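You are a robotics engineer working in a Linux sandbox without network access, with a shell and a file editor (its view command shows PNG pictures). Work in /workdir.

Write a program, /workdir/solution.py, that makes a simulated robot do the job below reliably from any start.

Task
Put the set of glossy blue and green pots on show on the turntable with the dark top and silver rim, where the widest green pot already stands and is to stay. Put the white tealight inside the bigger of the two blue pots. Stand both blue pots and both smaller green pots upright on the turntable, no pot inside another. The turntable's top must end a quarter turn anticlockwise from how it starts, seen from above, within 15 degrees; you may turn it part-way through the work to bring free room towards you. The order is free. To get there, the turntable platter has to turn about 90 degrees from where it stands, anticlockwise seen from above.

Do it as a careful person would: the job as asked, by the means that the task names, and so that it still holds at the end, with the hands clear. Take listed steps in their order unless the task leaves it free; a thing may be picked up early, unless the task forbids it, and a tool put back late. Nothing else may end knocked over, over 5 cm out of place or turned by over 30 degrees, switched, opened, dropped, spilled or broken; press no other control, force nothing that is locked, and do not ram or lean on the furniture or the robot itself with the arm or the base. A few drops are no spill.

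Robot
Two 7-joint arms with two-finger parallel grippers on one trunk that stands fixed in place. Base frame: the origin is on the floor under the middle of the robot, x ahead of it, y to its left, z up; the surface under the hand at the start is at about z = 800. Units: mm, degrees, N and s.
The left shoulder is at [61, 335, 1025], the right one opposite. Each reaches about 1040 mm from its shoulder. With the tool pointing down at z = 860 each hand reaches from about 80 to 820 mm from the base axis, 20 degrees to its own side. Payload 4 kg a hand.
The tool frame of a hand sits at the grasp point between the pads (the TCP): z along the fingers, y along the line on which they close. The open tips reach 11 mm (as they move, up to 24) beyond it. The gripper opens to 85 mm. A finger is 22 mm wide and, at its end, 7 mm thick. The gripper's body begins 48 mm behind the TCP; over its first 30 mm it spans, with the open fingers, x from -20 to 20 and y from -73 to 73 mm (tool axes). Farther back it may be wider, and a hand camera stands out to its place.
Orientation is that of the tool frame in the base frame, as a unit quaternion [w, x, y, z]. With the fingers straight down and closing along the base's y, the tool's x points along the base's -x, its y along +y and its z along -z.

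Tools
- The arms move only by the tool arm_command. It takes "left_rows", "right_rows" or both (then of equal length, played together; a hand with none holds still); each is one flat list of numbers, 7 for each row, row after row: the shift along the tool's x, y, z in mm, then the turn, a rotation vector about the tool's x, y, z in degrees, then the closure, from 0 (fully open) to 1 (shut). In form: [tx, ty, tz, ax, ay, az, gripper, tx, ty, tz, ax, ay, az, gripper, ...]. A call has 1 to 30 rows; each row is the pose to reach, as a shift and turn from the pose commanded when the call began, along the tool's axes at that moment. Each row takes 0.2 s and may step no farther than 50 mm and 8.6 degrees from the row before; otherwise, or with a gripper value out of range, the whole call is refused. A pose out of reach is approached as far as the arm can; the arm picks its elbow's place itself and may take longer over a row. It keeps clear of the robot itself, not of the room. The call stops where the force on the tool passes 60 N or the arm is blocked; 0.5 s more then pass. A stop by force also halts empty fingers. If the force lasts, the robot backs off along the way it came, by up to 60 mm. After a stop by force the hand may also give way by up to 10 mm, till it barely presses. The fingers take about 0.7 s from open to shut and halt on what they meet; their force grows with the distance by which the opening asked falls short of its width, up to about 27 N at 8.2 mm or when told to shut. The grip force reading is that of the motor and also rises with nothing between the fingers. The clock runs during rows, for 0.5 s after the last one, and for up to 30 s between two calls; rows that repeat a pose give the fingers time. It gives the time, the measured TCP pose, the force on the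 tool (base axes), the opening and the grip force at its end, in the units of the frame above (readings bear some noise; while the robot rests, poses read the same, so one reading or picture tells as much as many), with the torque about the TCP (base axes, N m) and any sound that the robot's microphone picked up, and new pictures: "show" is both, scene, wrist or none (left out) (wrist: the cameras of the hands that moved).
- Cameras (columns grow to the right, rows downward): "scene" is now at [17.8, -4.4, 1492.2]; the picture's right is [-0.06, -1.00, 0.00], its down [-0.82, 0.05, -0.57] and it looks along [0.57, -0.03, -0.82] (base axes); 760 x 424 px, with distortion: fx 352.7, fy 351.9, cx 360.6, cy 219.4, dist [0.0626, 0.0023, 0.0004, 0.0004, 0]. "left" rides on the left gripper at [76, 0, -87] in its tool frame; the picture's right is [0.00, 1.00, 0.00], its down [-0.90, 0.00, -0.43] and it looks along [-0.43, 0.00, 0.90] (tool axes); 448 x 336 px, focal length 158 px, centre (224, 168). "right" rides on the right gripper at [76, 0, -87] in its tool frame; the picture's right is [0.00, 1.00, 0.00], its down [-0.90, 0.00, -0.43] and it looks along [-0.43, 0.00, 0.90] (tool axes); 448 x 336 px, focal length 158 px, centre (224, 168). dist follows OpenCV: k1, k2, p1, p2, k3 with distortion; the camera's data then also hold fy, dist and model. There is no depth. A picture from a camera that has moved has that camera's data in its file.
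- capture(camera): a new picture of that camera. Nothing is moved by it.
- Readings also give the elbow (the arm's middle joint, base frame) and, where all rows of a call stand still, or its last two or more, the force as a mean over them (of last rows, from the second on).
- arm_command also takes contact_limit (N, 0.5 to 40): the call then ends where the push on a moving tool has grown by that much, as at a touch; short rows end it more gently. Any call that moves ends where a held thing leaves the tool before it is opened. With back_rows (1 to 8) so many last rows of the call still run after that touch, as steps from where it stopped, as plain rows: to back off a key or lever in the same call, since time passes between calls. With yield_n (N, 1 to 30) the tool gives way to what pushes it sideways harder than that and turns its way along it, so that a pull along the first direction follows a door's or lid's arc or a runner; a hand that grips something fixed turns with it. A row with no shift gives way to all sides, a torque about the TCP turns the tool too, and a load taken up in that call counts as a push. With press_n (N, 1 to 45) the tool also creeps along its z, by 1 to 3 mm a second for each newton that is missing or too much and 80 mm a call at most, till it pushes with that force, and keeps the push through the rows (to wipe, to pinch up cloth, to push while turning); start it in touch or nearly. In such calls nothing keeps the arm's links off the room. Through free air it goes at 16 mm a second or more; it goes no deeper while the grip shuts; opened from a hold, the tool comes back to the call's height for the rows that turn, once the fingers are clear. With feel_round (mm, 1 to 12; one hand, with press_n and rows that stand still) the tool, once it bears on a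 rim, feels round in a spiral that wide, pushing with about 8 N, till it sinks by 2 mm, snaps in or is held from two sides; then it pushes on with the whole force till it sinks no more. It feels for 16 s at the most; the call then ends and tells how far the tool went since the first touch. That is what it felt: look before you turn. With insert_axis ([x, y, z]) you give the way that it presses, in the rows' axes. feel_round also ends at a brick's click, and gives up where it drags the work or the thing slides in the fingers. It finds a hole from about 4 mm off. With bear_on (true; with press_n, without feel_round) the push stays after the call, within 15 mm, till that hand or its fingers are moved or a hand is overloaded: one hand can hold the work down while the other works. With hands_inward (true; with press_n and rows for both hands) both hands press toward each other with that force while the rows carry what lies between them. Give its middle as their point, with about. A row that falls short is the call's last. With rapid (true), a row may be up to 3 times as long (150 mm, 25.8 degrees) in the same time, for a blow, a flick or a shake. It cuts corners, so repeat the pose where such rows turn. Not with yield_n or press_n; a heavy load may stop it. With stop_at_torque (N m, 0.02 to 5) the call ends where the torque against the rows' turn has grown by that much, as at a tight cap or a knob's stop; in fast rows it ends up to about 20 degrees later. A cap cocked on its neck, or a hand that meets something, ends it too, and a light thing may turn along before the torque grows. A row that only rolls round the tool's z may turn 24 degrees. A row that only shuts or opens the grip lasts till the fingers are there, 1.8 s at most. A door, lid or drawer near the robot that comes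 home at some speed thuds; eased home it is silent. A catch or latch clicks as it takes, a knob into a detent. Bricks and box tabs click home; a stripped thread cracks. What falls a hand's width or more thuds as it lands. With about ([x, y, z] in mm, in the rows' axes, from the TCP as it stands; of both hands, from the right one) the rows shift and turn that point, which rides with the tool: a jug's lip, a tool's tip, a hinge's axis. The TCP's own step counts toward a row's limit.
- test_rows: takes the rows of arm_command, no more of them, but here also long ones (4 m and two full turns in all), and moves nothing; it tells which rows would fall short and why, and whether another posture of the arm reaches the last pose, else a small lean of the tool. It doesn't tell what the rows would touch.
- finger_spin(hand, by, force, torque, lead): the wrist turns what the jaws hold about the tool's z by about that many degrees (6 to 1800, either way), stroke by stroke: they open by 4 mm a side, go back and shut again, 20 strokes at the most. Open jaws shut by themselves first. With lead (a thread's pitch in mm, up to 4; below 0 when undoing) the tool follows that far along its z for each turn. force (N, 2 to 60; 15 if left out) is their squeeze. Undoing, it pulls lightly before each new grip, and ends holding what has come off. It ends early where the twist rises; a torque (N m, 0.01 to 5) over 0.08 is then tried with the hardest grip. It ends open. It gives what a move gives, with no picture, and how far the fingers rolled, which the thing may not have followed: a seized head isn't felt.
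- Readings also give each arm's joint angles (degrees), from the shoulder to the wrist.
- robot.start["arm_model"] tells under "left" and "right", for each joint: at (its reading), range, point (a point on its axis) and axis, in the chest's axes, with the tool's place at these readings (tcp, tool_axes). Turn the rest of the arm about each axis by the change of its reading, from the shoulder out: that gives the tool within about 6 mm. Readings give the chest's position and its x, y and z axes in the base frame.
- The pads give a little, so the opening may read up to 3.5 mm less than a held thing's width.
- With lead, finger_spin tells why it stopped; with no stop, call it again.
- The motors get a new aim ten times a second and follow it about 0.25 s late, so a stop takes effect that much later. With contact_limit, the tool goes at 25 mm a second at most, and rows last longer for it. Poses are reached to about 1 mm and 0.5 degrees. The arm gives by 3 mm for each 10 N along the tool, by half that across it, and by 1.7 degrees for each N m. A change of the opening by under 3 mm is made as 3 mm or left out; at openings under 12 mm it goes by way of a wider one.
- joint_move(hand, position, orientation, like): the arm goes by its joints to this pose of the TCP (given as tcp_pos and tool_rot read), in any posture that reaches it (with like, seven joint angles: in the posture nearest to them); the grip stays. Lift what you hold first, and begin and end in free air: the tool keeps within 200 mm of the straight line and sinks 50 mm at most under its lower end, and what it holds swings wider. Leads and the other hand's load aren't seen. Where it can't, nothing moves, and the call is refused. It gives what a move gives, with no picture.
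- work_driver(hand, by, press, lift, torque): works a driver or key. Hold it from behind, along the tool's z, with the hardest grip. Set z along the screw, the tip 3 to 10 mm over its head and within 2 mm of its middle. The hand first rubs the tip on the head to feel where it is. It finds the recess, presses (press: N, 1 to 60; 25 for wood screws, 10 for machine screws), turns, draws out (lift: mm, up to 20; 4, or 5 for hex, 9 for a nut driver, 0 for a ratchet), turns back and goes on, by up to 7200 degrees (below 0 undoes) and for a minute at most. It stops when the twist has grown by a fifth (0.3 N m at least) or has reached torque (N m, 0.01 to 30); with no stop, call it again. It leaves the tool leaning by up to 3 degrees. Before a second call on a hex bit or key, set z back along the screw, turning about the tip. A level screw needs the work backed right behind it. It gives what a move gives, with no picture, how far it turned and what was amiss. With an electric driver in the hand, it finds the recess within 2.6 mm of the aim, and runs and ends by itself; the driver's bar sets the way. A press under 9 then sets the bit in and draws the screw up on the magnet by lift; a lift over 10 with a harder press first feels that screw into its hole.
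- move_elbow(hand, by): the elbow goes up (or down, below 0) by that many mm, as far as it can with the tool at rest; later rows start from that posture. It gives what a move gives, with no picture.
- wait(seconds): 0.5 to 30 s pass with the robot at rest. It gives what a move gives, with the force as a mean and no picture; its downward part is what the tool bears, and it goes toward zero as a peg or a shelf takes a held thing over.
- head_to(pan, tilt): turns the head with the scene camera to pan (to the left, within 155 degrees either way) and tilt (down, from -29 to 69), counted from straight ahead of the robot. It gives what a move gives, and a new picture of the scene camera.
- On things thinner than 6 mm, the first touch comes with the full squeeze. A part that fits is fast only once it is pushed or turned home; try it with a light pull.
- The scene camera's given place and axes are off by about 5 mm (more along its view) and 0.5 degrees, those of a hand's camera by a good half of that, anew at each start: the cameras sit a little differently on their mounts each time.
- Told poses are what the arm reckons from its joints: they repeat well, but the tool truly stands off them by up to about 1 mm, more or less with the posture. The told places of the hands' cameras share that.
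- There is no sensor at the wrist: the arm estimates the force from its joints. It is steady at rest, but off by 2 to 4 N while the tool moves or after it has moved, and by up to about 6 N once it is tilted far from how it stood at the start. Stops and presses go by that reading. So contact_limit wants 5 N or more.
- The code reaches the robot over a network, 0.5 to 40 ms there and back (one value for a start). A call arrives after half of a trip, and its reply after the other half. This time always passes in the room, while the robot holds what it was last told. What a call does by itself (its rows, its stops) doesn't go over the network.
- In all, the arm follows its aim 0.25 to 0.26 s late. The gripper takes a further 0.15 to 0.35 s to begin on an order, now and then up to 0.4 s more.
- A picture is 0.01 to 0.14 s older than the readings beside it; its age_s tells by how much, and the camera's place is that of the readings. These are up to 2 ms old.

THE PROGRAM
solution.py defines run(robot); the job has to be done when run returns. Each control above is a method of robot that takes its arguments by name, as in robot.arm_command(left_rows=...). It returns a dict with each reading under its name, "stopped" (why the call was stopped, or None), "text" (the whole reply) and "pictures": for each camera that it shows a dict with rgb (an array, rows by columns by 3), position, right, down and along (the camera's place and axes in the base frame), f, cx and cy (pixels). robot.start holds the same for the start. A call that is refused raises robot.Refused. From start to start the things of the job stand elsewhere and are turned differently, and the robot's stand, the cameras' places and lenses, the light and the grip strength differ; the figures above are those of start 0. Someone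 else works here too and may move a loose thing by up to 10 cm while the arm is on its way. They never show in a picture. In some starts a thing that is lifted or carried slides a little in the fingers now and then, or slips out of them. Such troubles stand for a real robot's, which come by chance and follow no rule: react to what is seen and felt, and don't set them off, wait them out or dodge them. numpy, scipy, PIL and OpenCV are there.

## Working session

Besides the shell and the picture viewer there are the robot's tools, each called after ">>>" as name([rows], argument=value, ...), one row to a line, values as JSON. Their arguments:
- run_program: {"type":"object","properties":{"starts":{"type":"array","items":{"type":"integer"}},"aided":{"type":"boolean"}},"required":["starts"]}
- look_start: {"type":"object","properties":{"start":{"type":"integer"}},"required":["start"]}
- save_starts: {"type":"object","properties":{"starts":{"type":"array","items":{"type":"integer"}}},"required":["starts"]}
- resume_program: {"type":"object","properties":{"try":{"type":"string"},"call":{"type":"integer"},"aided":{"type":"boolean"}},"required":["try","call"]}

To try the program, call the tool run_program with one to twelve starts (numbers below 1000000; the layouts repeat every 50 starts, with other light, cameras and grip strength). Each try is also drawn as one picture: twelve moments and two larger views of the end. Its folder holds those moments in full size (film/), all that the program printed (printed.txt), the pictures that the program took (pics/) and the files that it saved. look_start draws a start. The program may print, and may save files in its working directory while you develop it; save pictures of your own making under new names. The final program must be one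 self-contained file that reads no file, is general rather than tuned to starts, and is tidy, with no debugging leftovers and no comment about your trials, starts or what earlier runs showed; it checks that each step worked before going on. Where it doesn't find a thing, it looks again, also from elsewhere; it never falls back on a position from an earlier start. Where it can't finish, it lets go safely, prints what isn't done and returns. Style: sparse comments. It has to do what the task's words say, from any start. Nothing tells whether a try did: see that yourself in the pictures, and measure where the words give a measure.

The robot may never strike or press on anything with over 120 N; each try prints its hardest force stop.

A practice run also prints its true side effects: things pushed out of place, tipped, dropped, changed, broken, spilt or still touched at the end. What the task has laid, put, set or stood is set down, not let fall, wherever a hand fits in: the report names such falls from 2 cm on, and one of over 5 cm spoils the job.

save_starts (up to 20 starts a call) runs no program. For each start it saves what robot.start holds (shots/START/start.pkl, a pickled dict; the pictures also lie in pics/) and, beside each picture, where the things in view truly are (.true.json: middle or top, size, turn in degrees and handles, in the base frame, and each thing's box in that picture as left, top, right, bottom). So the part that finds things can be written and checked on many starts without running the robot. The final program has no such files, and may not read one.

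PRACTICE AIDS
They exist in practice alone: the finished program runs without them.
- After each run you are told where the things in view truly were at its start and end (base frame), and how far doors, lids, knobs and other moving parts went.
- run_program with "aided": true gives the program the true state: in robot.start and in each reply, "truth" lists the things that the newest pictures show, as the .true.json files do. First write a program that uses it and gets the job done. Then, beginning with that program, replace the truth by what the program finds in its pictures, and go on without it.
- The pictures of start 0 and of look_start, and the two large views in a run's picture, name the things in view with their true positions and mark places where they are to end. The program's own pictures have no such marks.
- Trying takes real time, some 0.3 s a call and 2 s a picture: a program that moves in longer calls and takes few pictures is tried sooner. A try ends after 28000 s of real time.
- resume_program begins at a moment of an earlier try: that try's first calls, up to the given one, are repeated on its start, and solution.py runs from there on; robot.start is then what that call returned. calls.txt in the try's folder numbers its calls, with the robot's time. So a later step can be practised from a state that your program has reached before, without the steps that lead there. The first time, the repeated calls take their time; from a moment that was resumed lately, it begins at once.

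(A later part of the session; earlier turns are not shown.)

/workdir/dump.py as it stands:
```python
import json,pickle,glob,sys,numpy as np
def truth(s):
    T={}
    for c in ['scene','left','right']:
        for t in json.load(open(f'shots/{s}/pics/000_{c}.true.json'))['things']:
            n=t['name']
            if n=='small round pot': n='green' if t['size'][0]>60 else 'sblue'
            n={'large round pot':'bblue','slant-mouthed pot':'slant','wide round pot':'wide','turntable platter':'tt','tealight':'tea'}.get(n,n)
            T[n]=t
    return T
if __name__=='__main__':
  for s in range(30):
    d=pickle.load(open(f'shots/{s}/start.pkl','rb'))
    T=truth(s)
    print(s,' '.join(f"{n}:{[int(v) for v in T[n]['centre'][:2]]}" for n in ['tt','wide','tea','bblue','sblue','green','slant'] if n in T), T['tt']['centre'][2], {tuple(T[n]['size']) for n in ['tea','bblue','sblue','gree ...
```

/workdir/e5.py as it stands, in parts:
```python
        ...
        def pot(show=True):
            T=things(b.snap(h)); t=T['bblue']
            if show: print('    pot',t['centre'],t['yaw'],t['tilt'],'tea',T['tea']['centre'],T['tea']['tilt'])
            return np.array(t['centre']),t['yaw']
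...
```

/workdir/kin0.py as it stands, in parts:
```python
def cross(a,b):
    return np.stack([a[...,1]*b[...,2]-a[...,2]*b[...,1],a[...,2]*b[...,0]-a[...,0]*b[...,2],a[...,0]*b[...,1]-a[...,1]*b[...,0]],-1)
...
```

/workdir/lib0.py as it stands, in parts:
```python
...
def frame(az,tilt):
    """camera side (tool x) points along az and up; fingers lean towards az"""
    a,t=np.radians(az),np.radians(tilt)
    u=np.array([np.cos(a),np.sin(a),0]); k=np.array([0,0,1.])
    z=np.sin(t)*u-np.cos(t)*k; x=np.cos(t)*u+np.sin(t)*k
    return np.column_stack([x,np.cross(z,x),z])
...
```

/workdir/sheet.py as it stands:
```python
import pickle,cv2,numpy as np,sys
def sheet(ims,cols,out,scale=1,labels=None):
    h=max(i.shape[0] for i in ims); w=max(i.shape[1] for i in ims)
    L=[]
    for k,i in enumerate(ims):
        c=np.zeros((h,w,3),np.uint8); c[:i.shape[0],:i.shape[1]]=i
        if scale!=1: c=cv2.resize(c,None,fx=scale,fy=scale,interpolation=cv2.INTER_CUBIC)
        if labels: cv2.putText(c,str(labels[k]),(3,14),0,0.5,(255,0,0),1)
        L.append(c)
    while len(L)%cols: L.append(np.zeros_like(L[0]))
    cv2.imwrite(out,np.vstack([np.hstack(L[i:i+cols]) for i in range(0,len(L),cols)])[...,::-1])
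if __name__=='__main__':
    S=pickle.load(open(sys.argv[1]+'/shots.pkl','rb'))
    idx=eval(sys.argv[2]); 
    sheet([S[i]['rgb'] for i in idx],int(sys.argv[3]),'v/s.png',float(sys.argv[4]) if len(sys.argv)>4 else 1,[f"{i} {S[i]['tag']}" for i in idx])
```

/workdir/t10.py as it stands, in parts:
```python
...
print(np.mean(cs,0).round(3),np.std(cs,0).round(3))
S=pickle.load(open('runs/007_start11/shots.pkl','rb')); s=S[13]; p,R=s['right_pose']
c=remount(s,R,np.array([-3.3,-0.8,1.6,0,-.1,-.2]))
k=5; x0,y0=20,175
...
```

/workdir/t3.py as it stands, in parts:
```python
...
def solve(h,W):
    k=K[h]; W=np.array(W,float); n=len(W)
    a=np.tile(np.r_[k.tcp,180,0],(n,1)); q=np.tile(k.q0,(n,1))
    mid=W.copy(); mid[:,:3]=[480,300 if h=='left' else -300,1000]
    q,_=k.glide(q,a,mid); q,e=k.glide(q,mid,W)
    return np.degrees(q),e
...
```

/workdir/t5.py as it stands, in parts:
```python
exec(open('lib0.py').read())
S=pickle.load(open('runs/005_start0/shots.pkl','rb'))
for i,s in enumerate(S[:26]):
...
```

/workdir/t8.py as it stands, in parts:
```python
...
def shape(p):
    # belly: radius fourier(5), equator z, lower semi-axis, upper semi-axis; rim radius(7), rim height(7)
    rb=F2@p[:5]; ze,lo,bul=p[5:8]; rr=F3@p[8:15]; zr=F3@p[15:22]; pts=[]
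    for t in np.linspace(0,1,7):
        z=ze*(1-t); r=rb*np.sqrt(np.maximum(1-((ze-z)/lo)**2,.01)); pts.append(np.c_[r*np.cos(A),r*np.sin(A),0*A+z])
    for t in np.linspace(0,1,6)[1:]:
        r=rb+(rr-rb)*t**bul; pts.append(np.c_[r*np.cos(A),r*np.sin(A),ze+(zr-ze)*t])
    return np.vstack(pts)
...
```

View /workdir/v/s.png

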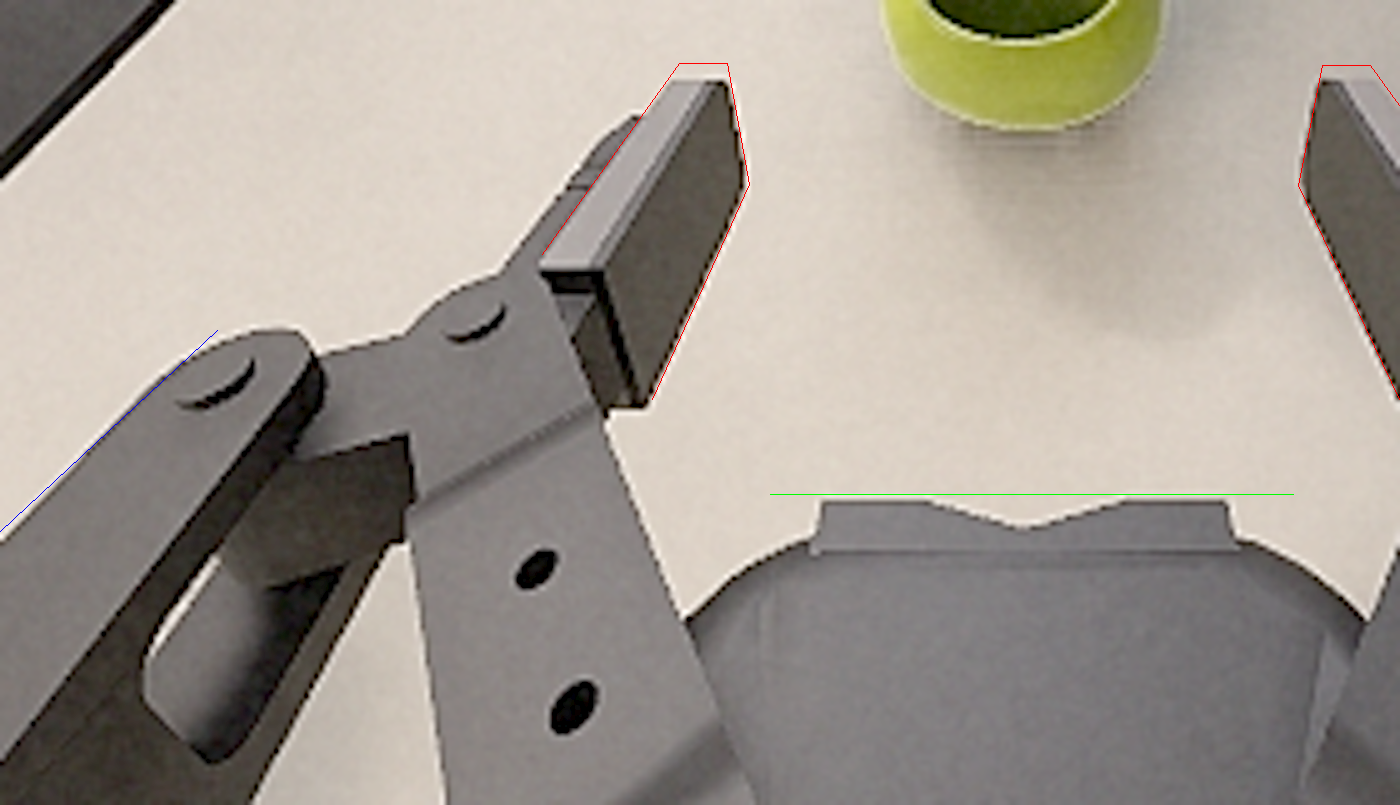

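```bash
mkdir -p /workdir/src; cd /workdir; cat > src/a_base.py <<'E'
"""Puts the tealight into the big blue pot, stands the four pots on the turntable
and turns the turntable a quarter turn anticlockwise.

Units are mm and degrees. A pose is (x, y, z, heading, lean, roll): the fingers
lean from straight down towards the heading, with the hand camera on that side.
"""
import itertools
from collections import namedtuple

import cv2
import numpy as np
from scipy import ndimage
from scipy.optimize import least_squares
from scipy.spatial.transform import Rotation

TABLE = 800.0
DECK = TABLE + 125.0
DECK_RADIUS = 150.0
DECK_THICKNESS = 12.0
QUARTER = 90.0
UP = np.array([0.0, 0.0, 1.0])

Kind = namedtuple("Kind", "colour radius waist mouth height")
TEALIGHT, BIG, WIDE = "tealight", "big blue pot", "wide green pot"
KINDS = {
    TEALIGHT: Kind("white", 19.0, 13.0, 19.0, 17.0),
    BIG: Kind("blue", 37.5, 26.0, 32.0, 54.0),
    "small blue pot": Kind("blue", 27.0, 19.0, 18.5, 42.0),
    "middle green pot": Kind("green", 31.0, 19.0, 24.5, 41.0),
    "small green pot": Kind("green", 25.0, 14.5, 16.5, 36.0),
    WIDE: Kind("green", 48.5, 30.0, 42.0, 54.0),
}
POTS = [name for name in KINDS if name not in (TEALIGHT, WIDE)]

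# The big pot's mouth is oval and off its middle: Fourier series of its shape.
BIG_BELLY = (36.5, -0.6, 1.4, -1.2, -0.2)
BIG_RIM = (31.7, 4.2, 3.1, -1.3, -2.4, 0.1, -1.9)
BIG_RIM_HEIGHT = (51.3, -1.4, 1.0, 0.0, -0.6, 0.1, 0.4)
MOUTH_MIDDLE = np.array([5.0, 3.5])
MOUTH_AXIS = 120.0


class Setback(Exception):
    """A step did not work out."""


# ---------------------------------------------------------------- geometry

def unit(v):
    return v / np.linalg.norm(v, axis=-1, keepdims=True)


def wrap(angle):
    return (angle + 180.0) % 360.0 - 180.0


def bearing(v):
    return np.degrees(np.arctan2(v[..., 1], v[..., 0]))


def towards(angle):
    a = np.radians(angle)
    return np.stack([np.cos(a), np.sin(a)], -1)


def turned(points, angle):
    c, s = towards(angle)
    out = np.array(points, float)
    out[..., :2] = out[..., :2] @ np.array([[c, s], [-s, c]])
    return out


def at_height(xy, z):
    xy = np.asarray(xy, float)[..., :2]
    return np.concatenate([xy, np.zeros_like(xy[..., :1]) + np.asarray(z)[..., None]], -1)


def pose(position, heading, lean=0.0, roll=0.0):
    return np.array([*position, heading, lean, roll], float)


def axes(poses):
    a, t, r = np.moveaxis(np.radians(poses[..., 3:]), -1, 0)
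    x = np.stack([np.cos(t) * np.cos(a), np.cos(t) * np.sin(a), np.sin(t)], -1)
    y = np.stack([np.sin(a), -np.cos(a), np.zeros_like(a)], -1)
    z = np.stack([np.sin(t) * np.cos(a), np.sin(t) * np.sin(a), -np.cos(t)], -1)
    c, s = np.cos(r)[..., None], np.sin(r)[..., None]
    return np.stack([c * x + s * y, c * y - s * x, z], -1)


def shifted(start, by):
    return start + np.r_[by, np.zeros(6 - len(by))]


def backed(start, distance):
    return shifted(start, -distance * axes(start)[:, 2])


def raised(start, z):
    return shifted(start, (z - start[2]) * UP)


def fourier(terms, angles):
    a = np.radians(angles)
    return terms[0] + sum(terms[2 * k - 1] * np.cos(k * a) + terms[2 * k] * np.sin(k * a)
                          for k in range(1, len(terms) // 2 + 1))


def pot_surface(name):
    """Rings of points from a pot's foot to its rim, in the pot's own frame."""
    kind, angles = KINDS[name], np.arange(0, 360, 7.5)
    belly, rim, top = kind.radius, kind.mouth, kind.height - 3.5
    if name == BIG:
        belly, rim, top = (fourier(t, angles) for t in (BIG_BELLY, BIG_RIM, BIG_RIM_HEIGHT))
    rings = [(belly * np.sqrt(1 - (t / 1.2) ** 2), kind.waist * (1 - t)) for t in np.linspace(1, 0, 7)]
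    rings += [(belly + (rim - belly) * t ** 2.5, kind.waist + (top - kind.waist) * t)
              for t in np.linspace(0.2, 1, 5)]
    return np.array([at_height(towards(angles) * np.reshape(r, (-1, 1)), z) for r, z in rings])


def tip_reach(opening):
    """How far the fingertips stand out beyond the TCP."""
    return np.interp(opening, (0, 20, 38, 50, 60, 72, 85), (24, 23.5, 22, 20.3, 18.3, 15.3, 11))


def hand_parts(opening):
    """Convex pieces of the hand as (x from, x to, outline in y and z), fingers and palm first."""
    w, tip = opening / 2, tip_reach(opening)
    finger = np.array([(w, tip), (w + 8, tip), (w + 14, tip - 38), (w, tip - 38)])
    knuckle = np.array([(w - 2, tip - 38), (w + 31, tip - 41), (66 + w / 6, -88), (13, -66)])

    def block(half, front, back):
        return np.array([(-half, front), (half, front), (half, back), (-half, back)])

    return [(-11, 11, finger), (-11, 11, finger * (-1, 1)),
            (-18, 18, knuckle), (-18, 18, knuckle * (-1, 1)),
            (-14, 14, block(28, -47, -90)),
            (-38, 38, block(38, -96, -200)), (-45, 45, block(45, -200, -330)),
            (-58, -25, block(23, -78, -120)),
            (58, 96, block(23, -78, -110)), (38, 83, block(48, -133, -162))]


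def hand_points(opening):
    points = []
    for low, high, outline in hand_parts(opening):
        step = 14 if outline[0, 1] > -70 else 32
        for a, b in zip(outline, np.roll(outline, 1, 0)):
            edge = np.linspace(a, b, int(np.linalg.norm(b - a) / step) + 1, endpoint=False)
            points += [(x, y, z) for y, z in edge for x in np.linspace(low, high, int((high - low) / 32) + 2)]
    return np.array(points)


class Chain:
    """Kinematics of one arm, for many postures at once. Joint angles are in radians."""

    def __init__(self, start, side):
        model = start["arm_model"][side]
        chest, origin = np.array(start["chest axes"], float), np.array(start["chest position"], float)
        self.zero = np.radians(model["at"])
        self.low, self.high = np.radians(model["range"]).T
        self.pivots = np.array(model["point"]) @ chest + origin
        self.hinges = unit(np.array(model["axis"]) @ chest)
        self.tcp = np.array(model["tcp"]) @ chest + origin
        self.tool = (np.array(model["tool_axes"]) @ chest).T
        self.shoulder = self.pivots[1]

    def forward(self, q):
        rot, shift = np.tile(np.eye(3), (len(q), 1, 1)), np.zeros((len(q), 3))
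        pivots, hinges = [], []
        for j in range(7):
            pivots.append(rot @ self.pivots[j] + shift)
            hinges.append(rot @ self.hinges[j])
            k, d = np.cross(np.eye(3), self.hinges[j]), (q[:, j] - self.zero[j])[:, None, None]
            rot = rot @ (np.eye(3) + np.sin(d) * k + (1 - np.cos(d)) * (k @ k))
            shift = pivots[-1] - rot @ self.pivots[j]
        return rot @ self.tcp + shift, rot @ self.tool, np.stack(pivots, 1), np.stack(hinges, 1)

    def follow(self, q, poses):
        """One least-motion step towards the poses; also the miss and the pivots before it."""
        tcp, tool, pivots, hinges = self.forward(q)
        jac = np.concatenate([np.cross(hinges, tcp[:, None] - pivots) / 300, hinges], 2)
        twist = Rotation.from_matrix(axes(poses) @ tool.transpose(0, 2, 1)).as_rotvec()
        miss = np.concatenate([(poses[:, :3] - tcp) / 300, twist], 1)
        step = (jac @ np.linalg.solve(jac.transpose(0, 2, 1) @ jac + 5e-4 * np.eye(6), miss[..., None]))[..., 0]
        step *= np.minimum(1, 0.4 / (np.abs(step).max(1, keepdims=True) + 1e-9))
        return np.clip(q + step, self.low, self.high), 300 * np.linalg.norm(miss, axis=1), pivots

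    def posture(self, poses, swivel, wrist_sign):
        """Joint angles for the poses, the elbow swung by swivel from its highest place."""
        upper, fore, hand = np.linalg.norm(np.diff([*self.pivots[1::2], self.tcp], axis=0), axis=1)
        tool = axes(poses)
        wrist = poses[:, :3] - hand * tool[..., 2]
        span = np.linalg.norm(wrist - self.shoulder, axis=1, keepdims=True)
        line = (wrist - self.shoulder) / span
        up = unit(UP - line * line[:, 2:])
        cos = np.clip((upper ** 2 + span ** 2 - fore ** 2) / (2 * upper * span), -1, 1)
        out = towards(swivel)[:, :1] * up + towards(swivel)[:, 1:] * np.cross(line, up)
        elbow = self.shoulder + upper * (cos * line + np.sqrt(1 - cos ** 2) * out)
        links = [UP, unit(elbow - self.shoulder), unit(wrist - elbow), tool[..., 2]]

        def twist(j, column, wanted):
            _, now, _, hinges = self.forward(q)
            a, u = hinges[:, j], now[..., column]
            return np.arctan2((np.cross(u, wanted) * a).sum(1),
                              (u * wanted).sum(1) - (u * a).sum(1) * (wanted * a).sum(1))

        q = np.zeros((len(poses), 7))
        for k, sign in enumerate((1, 1, wrist_sign)):
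            q[:, 2 * k + 1] = sign * np.pi / 2
            q[:, 2 * k] = twist(2 * k, 2, links[k + 1])
            q[:, 2 * k + 1] = sign * np.arccos(np.clip((links[k] * links[k + 1]).sum(1), -1, 1))
        q[:, 6] = twist(6, 0, tool[..., 0])
        back = np.abs(q[:, 2]) > np.radians(100)
        q[back, 0:3:2] -= np.pi * np.sign(q[back, 0:3:2])
        q[back, 1] *= -1
        for _ in range(5):
            q, miss, _ = self.follow(q, poses)
        return q, miss

    def margin(self, q):
        """Degrees left to the nearest joint limit; a nearly straight elbow counts as one."""
        room = np.degrees(np.minimum(q - self.low, self.high - q)).min(1)
        return np.minimum(room, np.degrees(q[:, 3]) - 15)

    def spine(self, q):
        """Points along the links, from the arm's foot to the TCP."""
        tcp, _, pivots, _ = self.forward(np.atleast_2d(q))
        knots = [self.shoulder - 280 * UP, *pivots[0, 1::2], tcp[0]]
        return np.concatenate([np.linspace(a, b, 9) for a, b in zip(knots, knots[1:])])
E
cat > src/b_vision.py <<'E'


# ------------------------------------------------------------------ vision

# Edges of the open hand's left half in its own camera (tool frame), table on their left.
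HAND_EDGES = np.array([
    [(11.0, -48.3, 9.0), (11.0, -44.0, 9.0)],
    [(8.0, -42.6, 9.5), (-9.0, -42.6, 10.5)],
    [(-11.0, -42.6, 8.0), (-11.0, -42.6, -23.0)],
    [(9.5, -15.0, -48.5), (9.5, -9.5, -48.5)],
    [(12.0, -73.0, -68.0), (12.0, -73.0, -44.0)],
])
CAMERA_PLACE = np.array([76.1, 0.0, -86.0])
CAMERA_AXES = np.array([(0.0, 1.0, 0.0), (-0.9028, 0.0, -0.4301), (-0.4301, 0.0, 0.9028)]).T


class View:
    """A picture with its camera. Colours are scaled so that the table is about (1, 1, 1)."""

    def __init__(self, picture, position, camera_axes):
        rgb = picture["rgb"].astype(np.float32)
        value = rgb.max(2)
        pale = (value - rgb.min(2) < 0.25 * value) & (value >= np.percentile(value, 75))
        self.rgb = rgb / np.maximum(np.median(rgb[pale], 0) if pale.any() else 190, 110).astype(np.float32)
        self.grey = self.rgb.mean(2)
        self.position, self.axes = np.array(position, float), camera_axes
        self.focal = np.array([picture["f"], picture.get("fy", picture["f"])])
        self.centre = np.array([picture["cx"], picture["cy"]]) - 0.5
        self.dist = np.array(picture.get("dist", np.zeros(5)), float)
        self.clear = np.ones(value.shape, np.float32)
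        r, g, b = np.moveaxis(self.rgb, 2, 0)
        self.tint = {
            "green": np.clip(np.minimum(g - b, 6 * (g - r) + 0.8 * (g - b)) / (g + 0.12) / 0.55, 0, 1),
            "blue": np.clip(np.minimum(b - np.maximum(r, g), b + r - 2 * g) / (b + 0.12) / 0.27, 0, 1),
        }

    def project(self, points):
        local = (points - self.position) @ self.axes
        xy = local[..., :2] / np.maximum(local[..., 2:], 1e-3)
        r2 = np.minimum((xy ** 2).sum(-1, keepdims=True), 9)
        return self.centre + self.focal * xy * (1 + r2 * (self.dist[0] + r2 * self.dist[1]))

    def rays(self, pixels):
        seen = (np.asarray(pixels, float) - self.centre) / self.focal
        xy = seen
        for _ in range(6):
            r2 = (xy ** 2).sum(-1, keepdims=True)
            xy = seen / (1 + r2 * (self.dist[0] + r2 * self.dist[1]))
        return unit(at_height(xy, 1.0) @ self.axes.T)

    def ground(self, pixels, z):
        rays = self.rays(pixels)
        return self.position + rays * (z - self.position[2]) / np.minimum(rays[..., 2:], -1e-3)

    def pixel_size(self, point):
        return (point - self.position) @ self.axes[:, 2] / self.focal[0]

    def hide_balls(self, centres, radii):
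        rows, cols = self.clear.shape
        rays = self.rays(np.stack(np.meshgrid(np.arange(1.5, cols, 4), np.arange(1.5, rows, 4)), -1))
        offsets = centres - self.position
        reach = np.sqrt(np.maximum((offsets ** 2).sum(1) - np.square(radii), 1))
        free = (rays @ offsets.T < reach).all(2).astype(np.float32)
        self.clear *= cv2.resize(free, (cols, rows), interpolation=cv2.INTER_NEAREST)

    def hide_hull(self, points):
        hull = cv2.convexHull(np.clip(self.project(points), -5000, 5000).round().astype(np.int32))
        cv2.fillConvexPoly(self.clear, hull, 0)
        cv2.polylines(self.clear, [hull], True, 0, 2)


def sample(image, pixels):
    return ndimage.map_coordinates(image, np.moveaxis(pixels[..., ::-1], -1, 0), order=1)


def find_edges(view, image, pixels, normals, span):
    """Where image falls most steeply along each normal: offset in pixels, fall, whether in sight."""
    steps = np.arange(-span - 1.25, span + 1.3, 0.25)
    track = pixels[:, None] + steps[:, None] * normals[:, None]
    profile = ndimage.uniform_filter1d(sample(image, track), 3, axis=1)
    falls = (profile[:, :-10] - profile[:, 10:]) * (sample(view.clear, track)[:, 10:] > 0.99)
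    offsets = steps[5:-5]
    best = np.argmax(falls * np.exp(-0.4 * (offsets / span) ** 2), 1)
    fall = falls[np.arange(len(best)), best]
    near = np.abs(offsets - offsets[best, None]) < 2.1
    weight = np.maximum(falls - 0.6 * fall[:, None], 0) * near + 1e-9
    return (weight * offsets).sum(1) / weight.sum(1), fall, sample(view.clear, pixels + 1.5 * normals) > 0.99


def mount_from(error):
    return CAMERA_PLACE + error[:3], Rotation.from_rotvec(error[3:], degrees=True).as_matrix() @ CAMERA_AXES


def calibrate(pictures):
    """How a hand camera sits on its mount, from the outline of the open hand in its pictures."""
    ends = np.concatenate([HAND_EDGES, HAND_EDGES[:, ::-1] * (1, -1, 1)])
    points = np.linspace(ends[:, 0], ends[:, 1], 6, axis=1)
    views = [View(picture, CAMERA_PLACE, CAMERA_AXES) for picture in pictures]
    lens = views[0]
    way = unit(np.diff(lens.project(ends), axis=1))
    normals = np.broadcast_to(way[..., ::-1] * (1, -1), (len(ends), 6, 2)).reshape(-1, 2)
    points = points.reshape(-1, 3)
    spread = np.array([2.5] * 3 + [0.3] * 3)

    def outline(error):
        lens.position, lens.axes = mount_from(error)
        return lens.project(points)

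    error = np.zeros(6)
    for span, nearest in ((8, -25), (5, -99), (3, -99), (2, -99)):
        pixels = outline(error)
        found = np.array([find_edges(v, -np.minimum(v.grey, 1), pixels, normals, span)[:2] for v in views])
        wanted = (pixels * normals).sum(1) + found[:, 0]
        weight = np.clip(found[:, 1] / 0.25 - 0.3, 0, 1) * (points[:, 2] > nearest)
        error = least_squares(
            lambda e: np.r_[(((outline(e) * normals).sum(1) - wanted) * weight).ravel(), 0.7 * e / spread],
            error, loss="soft_l1", f_scale=0.6).x
    return mount_from(error)


Fit = namedtuple("Fit", "place yaw quality")
COMPASS = towards(np.arange(0, 360, 7.5))


def fit_pot(views, name, place, yaw=0.0, free_yaw=False, slack=14.0):
    """Fits a pot's outline, and the big pot's rim, to the views, starting near place."""
    surface = pot_surface(name)
    body, rim = surface.reshape(-1, 3), surface[-1] - 1.6 * unit(surface[-1] * (1, 1, 0))
    with_rim = name == BIG and yaw is not None
    if name == BIG and yaw is None:
        body = at_height(COMPASS * np.linalg.norm(surface[..., :2], axis=2).mean(1)[:, None, None],
                         surface[..., 2].mean(1)[:, None]).reshape(-1, 3)
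    state = np.array([place[0], place[1], yaw or 0.0, 0.0])
    probes = np.diag([1.0, 1.0, 2.0, 0.0])[:3]
    stiffness = np.diag([0.02, 0.02, 0.02 if free_yaw else 1e6, 6.0])

    def pixels(view, points, s):
        return view.project(turned(points, s[2]) + (s[0], s[1], place[2]))

    for reach in (slack, 0.6 * slack, 5.0, 3.5, 3.0, 3.0):
        rows, misses, weights, hits = [], [], [], []
        for view in views:
            size = view.pixel_size(at_height(state, place[2] + KINDS[name].waist))
            if size < 0.1:
                continue
            outer = body[np.argmax(pixels(view, body, state) @ COMPASS.T, 0)]
            parts = [(outer, COMPASS, view.tint[KINDS[name].colour], 0.3, 1.0)]
            if with_rim:
                loop = pixels(view, rim, state)
                normals = unit(np.roll(loop, 1, 0) - np.roll(loop, -1, 0))[:, ::-1] * (1, -1)
                normals *= np.sign(((loop - loop.mean(0)) * normals).sum())
                parts.append((rim, normals, -np.minimum(view.rgb[..., 0], 0.3), 0.05, 0.0))
            for points, normals, image, least, swell in parts:
                now = pixels(view, points, state)
                offset, fall, seen = find_edges(view, image, now + swell * state[3] * normals, normals,
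                                                max(reach / size, 2.5))
                slopes = [((pixels(view, points, state + p) - now) * normals).sum(1) / p.sum() for p in probes]
                rows.append(np.column_stack(slopes + [np.full(len(now), swell)]))
                misses.append(offset)
                weights.append((seen & (fall > least)) / (1 + (offset * size / (0.4 * reach)) ** 2))
                closeness = np.exp(-0.5 * (offset / (0.7 + 1.2 / size)) ** 2)
                hits.append(((fall > least) * closeness)[seen])
        if not rows or sum(map(len, hits)) < 12:
            return Fit(np.array(place, float), yaw, 0.0)
        rows, misses, weights = np.concatenate(rows), np.concatenate(misses), np.concatenate(weights)
        pull = rows.T @ (weights * misses) - stiffness[:, 3] * state[3]
        state += np.linalg.solve(rows.T @ (rows * weights[:, None]) + stiffness, pull)
    quality = np.concatenate(hits).mean() * np.exp(-0.5 * (max(abs(state[3]) * size - 2.5, 0) / 1.5) ** 2)
    return Fit(at_height(state, place[2]), None if yaw is None else wrap(state[2]), quality)


def fit_big_pot(views, place):
    """Place and yaw of the big blue pot, its yaw not known beforehand."""
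    rough = fit_pot(views, BIG, place, None).place
    return max((fit_pot(views, BIG, rough, yaw, True, 7.0) for yaw in range(0, 360, 24)), key=lambda f: f.quality)


def pot_blobs(view, colour, z):
    """Place and radius of each round patch of that colour, taken to lie at height z."""
    patch = cv2.morphologyEx((view.tint[colour] > 0.6).astype(np.uint8), cv2.MORPH_CLOSE, np.ones((3, 3)))
    blobs = []
    for contour in cv2.findContours(patch, cv2.RETR_EXTERNAL, cv2.CHAIN_APPROX_NONE)[0]:
        hull = cv2.convexHull(contour)[:, 0].astype(float)
        if len(hull) < 6 or cv2.contourArea(contour) < 25:
            continue
        rays = view.rays(hull + 0.5 * unit(hull - hull.mean(0) + 1e-6))
        middle = unit(rays.mean(0))
        side = unit(np.cross(middle, view.axes[:, 0]))
        across = np.array([side, np.cross(middle, side)])
        flat = (1000 * rays @ across.T / (rays @ middle)[:, None]).astype(np.float32)
        (u, v), outer = cv2.minEnclosingCircle(flat)
        radius = np.sqrt(cv2.contourArea(flat) / np.pi)
        ray = unit(middle + np.array([u, v]) @ across / 1000)
        if ray[2] > -0.25 or radius < 0.78 * outer:
            continue
        distance = (z - view.position[2]) / ray[2]
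        if (sample(view.clear, hull + 2 * unit(hull - hull.mean(0) + 1e-6)) > 0.99).mean() > 0.85:
            blobs.append((view.position + distance * ray, radius * distance / 1000))
    return blobs


def find_pots(views, names, on_bench):
    """Places of the named pots on the table, told apart by colour and size."""
    places = {}
    for colour in ("blue", "green"):
        wanted = [name for name in names if KINDS[name].colour == colour]
        groups = []
        for view in views:
            for place, radius in pot_blobs(view, colour, TABLE + 23):
                if 17 < radius < 46 and on_bench(place):
                    group = next((g for g in groups if np.linalg.norm(g[0][:2] - place[:2]) < 30), None)
                    if group is None:
                        groups.append(group := [])
                    group.append(np.r_[place[:2], radius])
        options = [[(0.0, None)] for _ in wanted]
        for name, option in zip(wanted, options):
            for k, group in enumerate(groups):
                misfit = abs(np.median(group, 0)[2] / apparent_radius(name) - 1)
                if misfit < 0.16:
                    option.append((1 + 0.1 * min(len(group), 3) - 4 * misfit, k))
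        choices = [c for c in itertools.product(*options)
                   if len({k for _, k in c} - {None}) == sum(k is not None for _, k in c)]
        for name, (_, k) in zip(wanted, max(choices, key=lambda c: sum(s for s, _ in c))):
            if k is not None:
                places[name] = at_height(np.median(groups[k], 0), TABLE)
    return places


def apparent_radius(name):
    kind = KINDS[name]
    return 0.72 * kind.radius + 0.2 * kind.height


def tealight_map(view, low, high, step, floor=TABLE):
    """For a grid of places: how much the view looks like the round top of a tealight there."""
    kind = KINDS[TEALIGHT]
    pad = int(34 / step)
    xs, ys = (np.arange(-pad, int((b - a) / step) + pad + 1) * step + a for a, b in zip(low, high))
    pixels = view.project(at_height(np.stack(np.meshgrid(xs, ys, indexing="ij"), -1), floor + kind.height))
    pixels = np.clip(pixels, -9, 2000).astype(np.float32)

    def flatten(image):
        return cv2.remap(image, pixels[..., 0], pixels[..., 1], cv2.INTER_LINEAR)

    offsets = np.stack(np.mgrid[-pad:pad + 1, -pad:pad + 1], -1) * step
    distance, angle = np.linalg.norm(offsets, axis=2), np.radians(bearing(offsets))

    def mean(image, kernel, norm=None):
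        return cv2.filter2D(image, -1, (kernel / (kernel if norm is None else norm).sum()).astype(np.float32))

    grey, clear = flatten(view.grey), flatten(view.clear)
    spread = view.rgb.max(2) - view.rgb.min(2)
    pale = flatten(((spread < 0.2 * view.grey) & (view.grey > 0.3)).astype(np.float32))
    smooth = cv2.GaussianBlur(grey, (0, 0), 0.8)
    gx, gy = (g / step / np.maximum(smooth, 0.3) for g in np.gradient(smooth))
    scale = gx ** 2 + gy ** 2 + 0.006 ** 2
    ring = np.exp(-0.5 * ((distance - kind.radius) / max(1.3, 0.75 * step)) ** 2)
    roundness = (mean(clear * (gx ** 2 - gy ** 2) / scale, ring * np.cos(2 * angle), ring)
                 + mean(clear * 2 * gx * gy / scale, ring * np.sin(2 * angle), ring))
    top, around = 1.0 * (distance < kind.radius - 4), 1.0 * (np.abs(distance - kind.radius - 7) < 4)
    brightness = mean(grey, top) / np.maximum(mean(grey * clear, around) / (mean(clear, around) + 1e-3), 0.05)
    score = (roundness * np.clip(5 * mean(pale, top) - 4, 0, 1) * np.clip(2.5 * mean(pale, around) - 0.5, 0, 1)
             * np.clip((brightness - 0.8) / 0.15, 0, 1))
    return score[pad:-pad, pad:-pad], (mean(clear, ring) > 0.8)[pad:-pad, pad:-pad]


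def find_tealights(views, low, high):
    """Likely places of the tealight, best first, with their scores."""
    maps = [tealight_map(view, low, high, 2.0) for view in views]
    total = sum(ndimage.maximum_filter(score * seen, 9) for score, seen in maps)
    total = ndimage.uniform_filter(total / (0.7 + sum(seen for _, seen in maps)), 7)
    found = []
    for _ in range(4):
        i, j = np.unravel_index(np.argmax(total), total.shape)
        found.append((at_height(np.array(low) + 2.0 * np.array([i, j]), TABLE), total[i, j]))
        total[max(i - 18, 0):i + 19, max(j - 18, 0):j + 19] = 0
    return found


def fit_tealight(view, place, slack):
    score, seen = tealight_map(view, place[:2] - slack, place[:2] + slack, 1.0, place[2])
    score = score * seen
    best = np.unravel_index(np.argmax(score), score.shape)
    return Fit(place + (best[0] - slack, best[1] - slack, 0), None, score[best])


def holds_tealight(view, place):
    """Whether a pale disc lies on the dark floor of the big pot; None if the floor is out of sight."""
    grid = np.stack(np.meshgrid(*[np.arange(-16, 17, 2.0)] * 2), -1).reshape(-1, 2)
    points = at_height(place[:2] + grid[np.linalg.norm(grid, axis=1) < 16], place[2] + 21)
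    pixels = view.project(points)
    through = np.linalg.norm(view.ground(pixels, place[2] + 51)[:, :2] - place[:2], axis=1) < 23
    pixels = pixels[through & (sample(view.clear, pixels) > 0.99)]
    if len(pixels) < 40:
        return None
    red, blue = sample(view.rgb[..., 0], pixels), sample(view.rgb[..., 2], pixels)
    return ((red > 0.1) & (red > 0.6 * blue)).mean() > 0.5


def find_deck(view):
    """Middle of the turntable: a dark disc whose near edge stands out against the table."""
    grid = np.stack(np.meshgrid(np.arange(500, 1200, 5.0), np.arange(-450, 451, 5.0)), -1).reshape(-1, 1, 2)
    arc = towards(np.arange(95, 266, 10.0))
    dark = np.minimum(view.rgb[..., 2], 0.7)
    inside, outside = (sample(dark, view.project(at_height(grid + r * arc, z))) for r, z in
                       ((DECK_RADIUS - 7, DECK), (DECK_RADIUS + 7, DECK - DECK_THICKNESS)))
    score = (outside - inside).mean(1)
    return grid[np.argmax(score), 0], score.max()


def fit_deck(views, middle):
    """Fits the platter's upper and lower edge to the views, starting near middle."""
    ring = towards(np.arange(0, 360, 4.0))
    for slack, step in ((16, 2.0), (2.5, 0.5)):
        grid = middle + np.stack(np.meshgrid(*[np.arange(-slack, slack + 0.1, step)] * 2), -1).reshape(-1, 1, 2)
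        total, count = 0, 0
        for view, z in itertools.product(views, (DECK, DECK - DECK_THICKNESS)):
            facing = ring @ unit(view.position[:2] - middle)
            out = ring[facing > (-0.3 if z == DECK else 0.35)]
            a, b = (view.project(at_height(grid + (DECK_RADIUS + d) * out, z)) for d in (-2.5, 2.5))
            seen = (sample(view.clear, a) > 0.99).all(0) & (sample(view.clear, b) > 0.99).all(0)
            change = np.abs(sample(view.grey, a) - sample(view.grey, b))[:, seen]
            total, count = total + (change / (change + 0.15)).sum(1), count + seen.sum()
        if count < 20:
            return middle, 0.0
        middle = grid[np.argmax(total), 0]
    return middle, total.max() / count


def find_on_deck(views, name, middle, near=None, within=125.0):
    """Searches the turntable's top for a pot."""
    kind = KINDS[name]
    centre = middle if near is None else near[:2]
    grid = centre + np.stack(np.meshgrid(*[np.arange(-within, within + 1, 5.0)] * 2), -1).reshape(-1, 2)
    grid = grid[np.linalg.norm(grid - middle, axis=1) < DECK_RADIUS - 0.4 * kind.radius]
    body, score = pot_surface(name).reshape(-1, 3), np.zeros(len(grid))
    if not len(grid):
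        return Fit(at_height(centre, DECK), None, 0.0)
    for view in views:
        outer = body[np.argmax(view.project(body + at_height(centre, DECK)) @ COMPASS.T, 0)]
        pixels = view.project(outer + at_height(grid, DECK)[:, None])
        gap = COMPASS * (1 + 3.5 / max(view.pixel_size(at_height(centre, DECK)), 0.3))
        tint = view.tint[kind.colour]
        score += (np.maximum(sample(tint, pixels - gap) - sample(tint, pixels + gap), 0)
                  * sample(view.clear, pixels)).mean(1)
    return fit_pot(views, name, at_height(grid[np.argmax(score)], DECK), None, slack=8.0)


class Clutter:
    """Distance to the other things on the table: what no view shows to be empty above bare table."""
    STEP = 12.0
    LOW = np.array([100.0, -840.0, TABLE + 12])
    SHAPE = (78, 141, 28)

    def __init__(self, views, front, back, known):
        cells = self.LOW + self.STEP * np.moveaxis(np.indices(self.SHAPE), 0, -1)
        empty, filled = np.zeros(self.SHAPE, bool), np.zeros(self.SHAPE, int)
        for view in views:
            spread = view.rgb.max(2) - view.rgb.min(2)
            bare = cv2.erode(((spread < 0.17 * view.grey) & (view.grey > 0.42)).astype(np.uint8), np.ones((2, 2)))
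            pixels = view.project(cells)
            drop = (view.position[2] - TABLE) / np.maximum(view.position[2] - cells[..., 2], 1)
            foot = view.position[0] + (cells[..., 0] - view.position[0]) * drop
            seen = sample(view.clear, pixels) > 0.99
            is_bare = sample(bare.astype(np.float32), pixels) > 0.5
            empty |= seen & is_bare
            filled += seen & ~is_bare & (foot > front) & (foot < back)
        solid = (filled >= 2) & ~empty
        for x, y, radius, _, top in known:
            solid &= (np.hypot(cells[..., 0] - x, cells[..., 1] - y) > radius + 25) | (cells[..., 2] > top + 60)
        labels, _ = ndimage.label(solid, np.ones((3, 3, 3)))
        self.solid = np.isin(labels, labels[..., :2][solid[..., :2]])
        self.field = np.minimum(ndimage.distance_transform_edt(~self.solid) * self.STEP - 5, 200)

    def distance(self, points):
        index = np.moveaxis((points - self.LOW) / self.STEP, -1, 0)
        above = np.maximum(index[2] - self.SHAPE[2] + 1, 0) * self.STEP
        return ndimage.map_coordinates(self.field, index, order=1, mode="nearest") + above
E
cat > off.py <<'E'
import pickle,json
exec(open('/workdir/src/a_base.py').read()); exec(open('/workdir/src/b_vision.py').read())
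from dump import truth
from sheet import sheet
np.set_printoptions(linewidth=200,suppress=True,precision=2)
NM={'tea':TEALIGHT,'bblue':BIG,'sblue':'small blue pot','green':'middle green pot','slant':'small green pot','wide':WIDE}
def q2R(q): return Rotation.from_quat([q[1],q[2],q[3],q[0]]).as_matrix()
def mkview(pic,p=None,R=None,mount=None,w=85.):
    if p is None: return View(pic,pic['position'],np.array([pic['right'],pic['down'],pic['along']]).T)
    v=View(pic,p+R@mount[0],R@mount[1])
    for lo,hi,o in hand_parts(w)[:5]:
        v.hide_hull(p+np.array([(x,y,z) for x in(lo,hi) for y,z in o])@R.T)
    return v
def errof(m): return np.r_[m[0]-CAMERA_PLACE,Rotation.from_matrix(m[1]@CAMERA_AXES.T).as_rotvec(degrees=True)]
E
cat > t11.py <<'E'
exec(open('off.py').read())
P=[pickle.load(open(f'shots/{s}/start.pkl','rb'))['pictures'][h] for s in range(30) for h in('left','right')]
for it in range(4):
    E=[];Rs=[]
    for pic in P:
        m=calibrate([pic]); E.append(errof(m))
    E=np.array(E); mean=np.median(E,0)*0+E.mean(0); print('mean',mean,'std',E.std(0))
    ends=np.concatenate([HAND_EDGES,HAND_EDGES[:,::-1]*(1,-1,1)]); pts=np.linspace(ends[:,0],ends[:,1],6,axis=1)
    for pic,e in zip(P,E):
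        v=View(pic,*mount_from(e)); way=unit(np.diff(v.project(ends),axis=1)); n=np.broadcast_to(way[...,::-1]*(1,-1),(10,6,2)).reshape(-1,2)
        px=v.project(pts.reshape(-1,3)); o,f,_=find_edges(v,-np.minimum(v.grey,1),px,n,3.5)
        v.position,v.axes=mount_from(e-mean); o2=o+((px-v.project(pts.reshape(-1,3)))*n).sum(1)
        Rs.append(np.where(f>.2,o2,np.nan).reshape(10,6))
    Rs=np.array(Rs); Rs=np.concatenate([Rs[:,:5],Rs[:,5:,::-1]]); M=np.nanmedian(Rs,0)
    print(M[:,[0,2,5]].ravel(),np.nanmedian(np.abs(Rs-M),axis=(0,2)),np.isnan(Rs).mean(axis=(0,2)))
    v.position,v.axes=mount_from(np.zeros(6))
    for k in range(5):
        a=np.polyval(np.polyfit(range(6),M[k],1),[0,5]); nn=n.reshape(10,6,2)[k,0]
        for j in(0,1): HAND_EDGES[k,j]+=v.axes[:,:2]@nn*a[j]*v.pixel_size(HAND_EDGES[k,j])
print(repr(HAND_EDGES.round(1)).replace('\n','').replace('  ',''))
for run,idx,ba in(('007_start11',range(3,25,4),'-3.3,-0.8,1.6,0,-.1,-.2'),('005_start0',range(0,18,3),'-3.7,-1,0.1,-.2,-.45,-.1')):
    S=pickle.load(open(f'runs/{run}/shots.pkl','rb')); print('BA',ba,errof(calibrate([S[i] for i in idx])))
    for i in idx[:3]: print(errof(calibrate([S[i]])))
E
python3 t11.py
```

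```text
mean [-0.31  0.32 -1.3  -0.09  0.5   0.05] std [2.05 1.54 3.28 0.38 0.67 0.53]
[-0.22 -0.32 -0.55  1.18  0.93 -0.18 -0.46 -0.36 -0.54  1.89  1.92  2.03   nan -1.8   1.25] [0.21 0.56 0.43 0.23 0.51] [0.08 0.06 0.11 0.53 0.49]/workdir/t11.py:14: RuntimeWarning: All-NaN slice encountered
  Rs=np.array(Rs); Rs=np.concatenate([Rs[:,:5],Rs[:,5:,::-1]]); M=np.nanmedian(Rs,0)
Traceback (most recent call last):
  File "/workdir/t11.py", line 6, in <module>
    m=calibrate([pic]); E.append(errof(m))
  File "<string>", line 115, in calibrate
ValueError: Residuals are not finite in the initial point.
```

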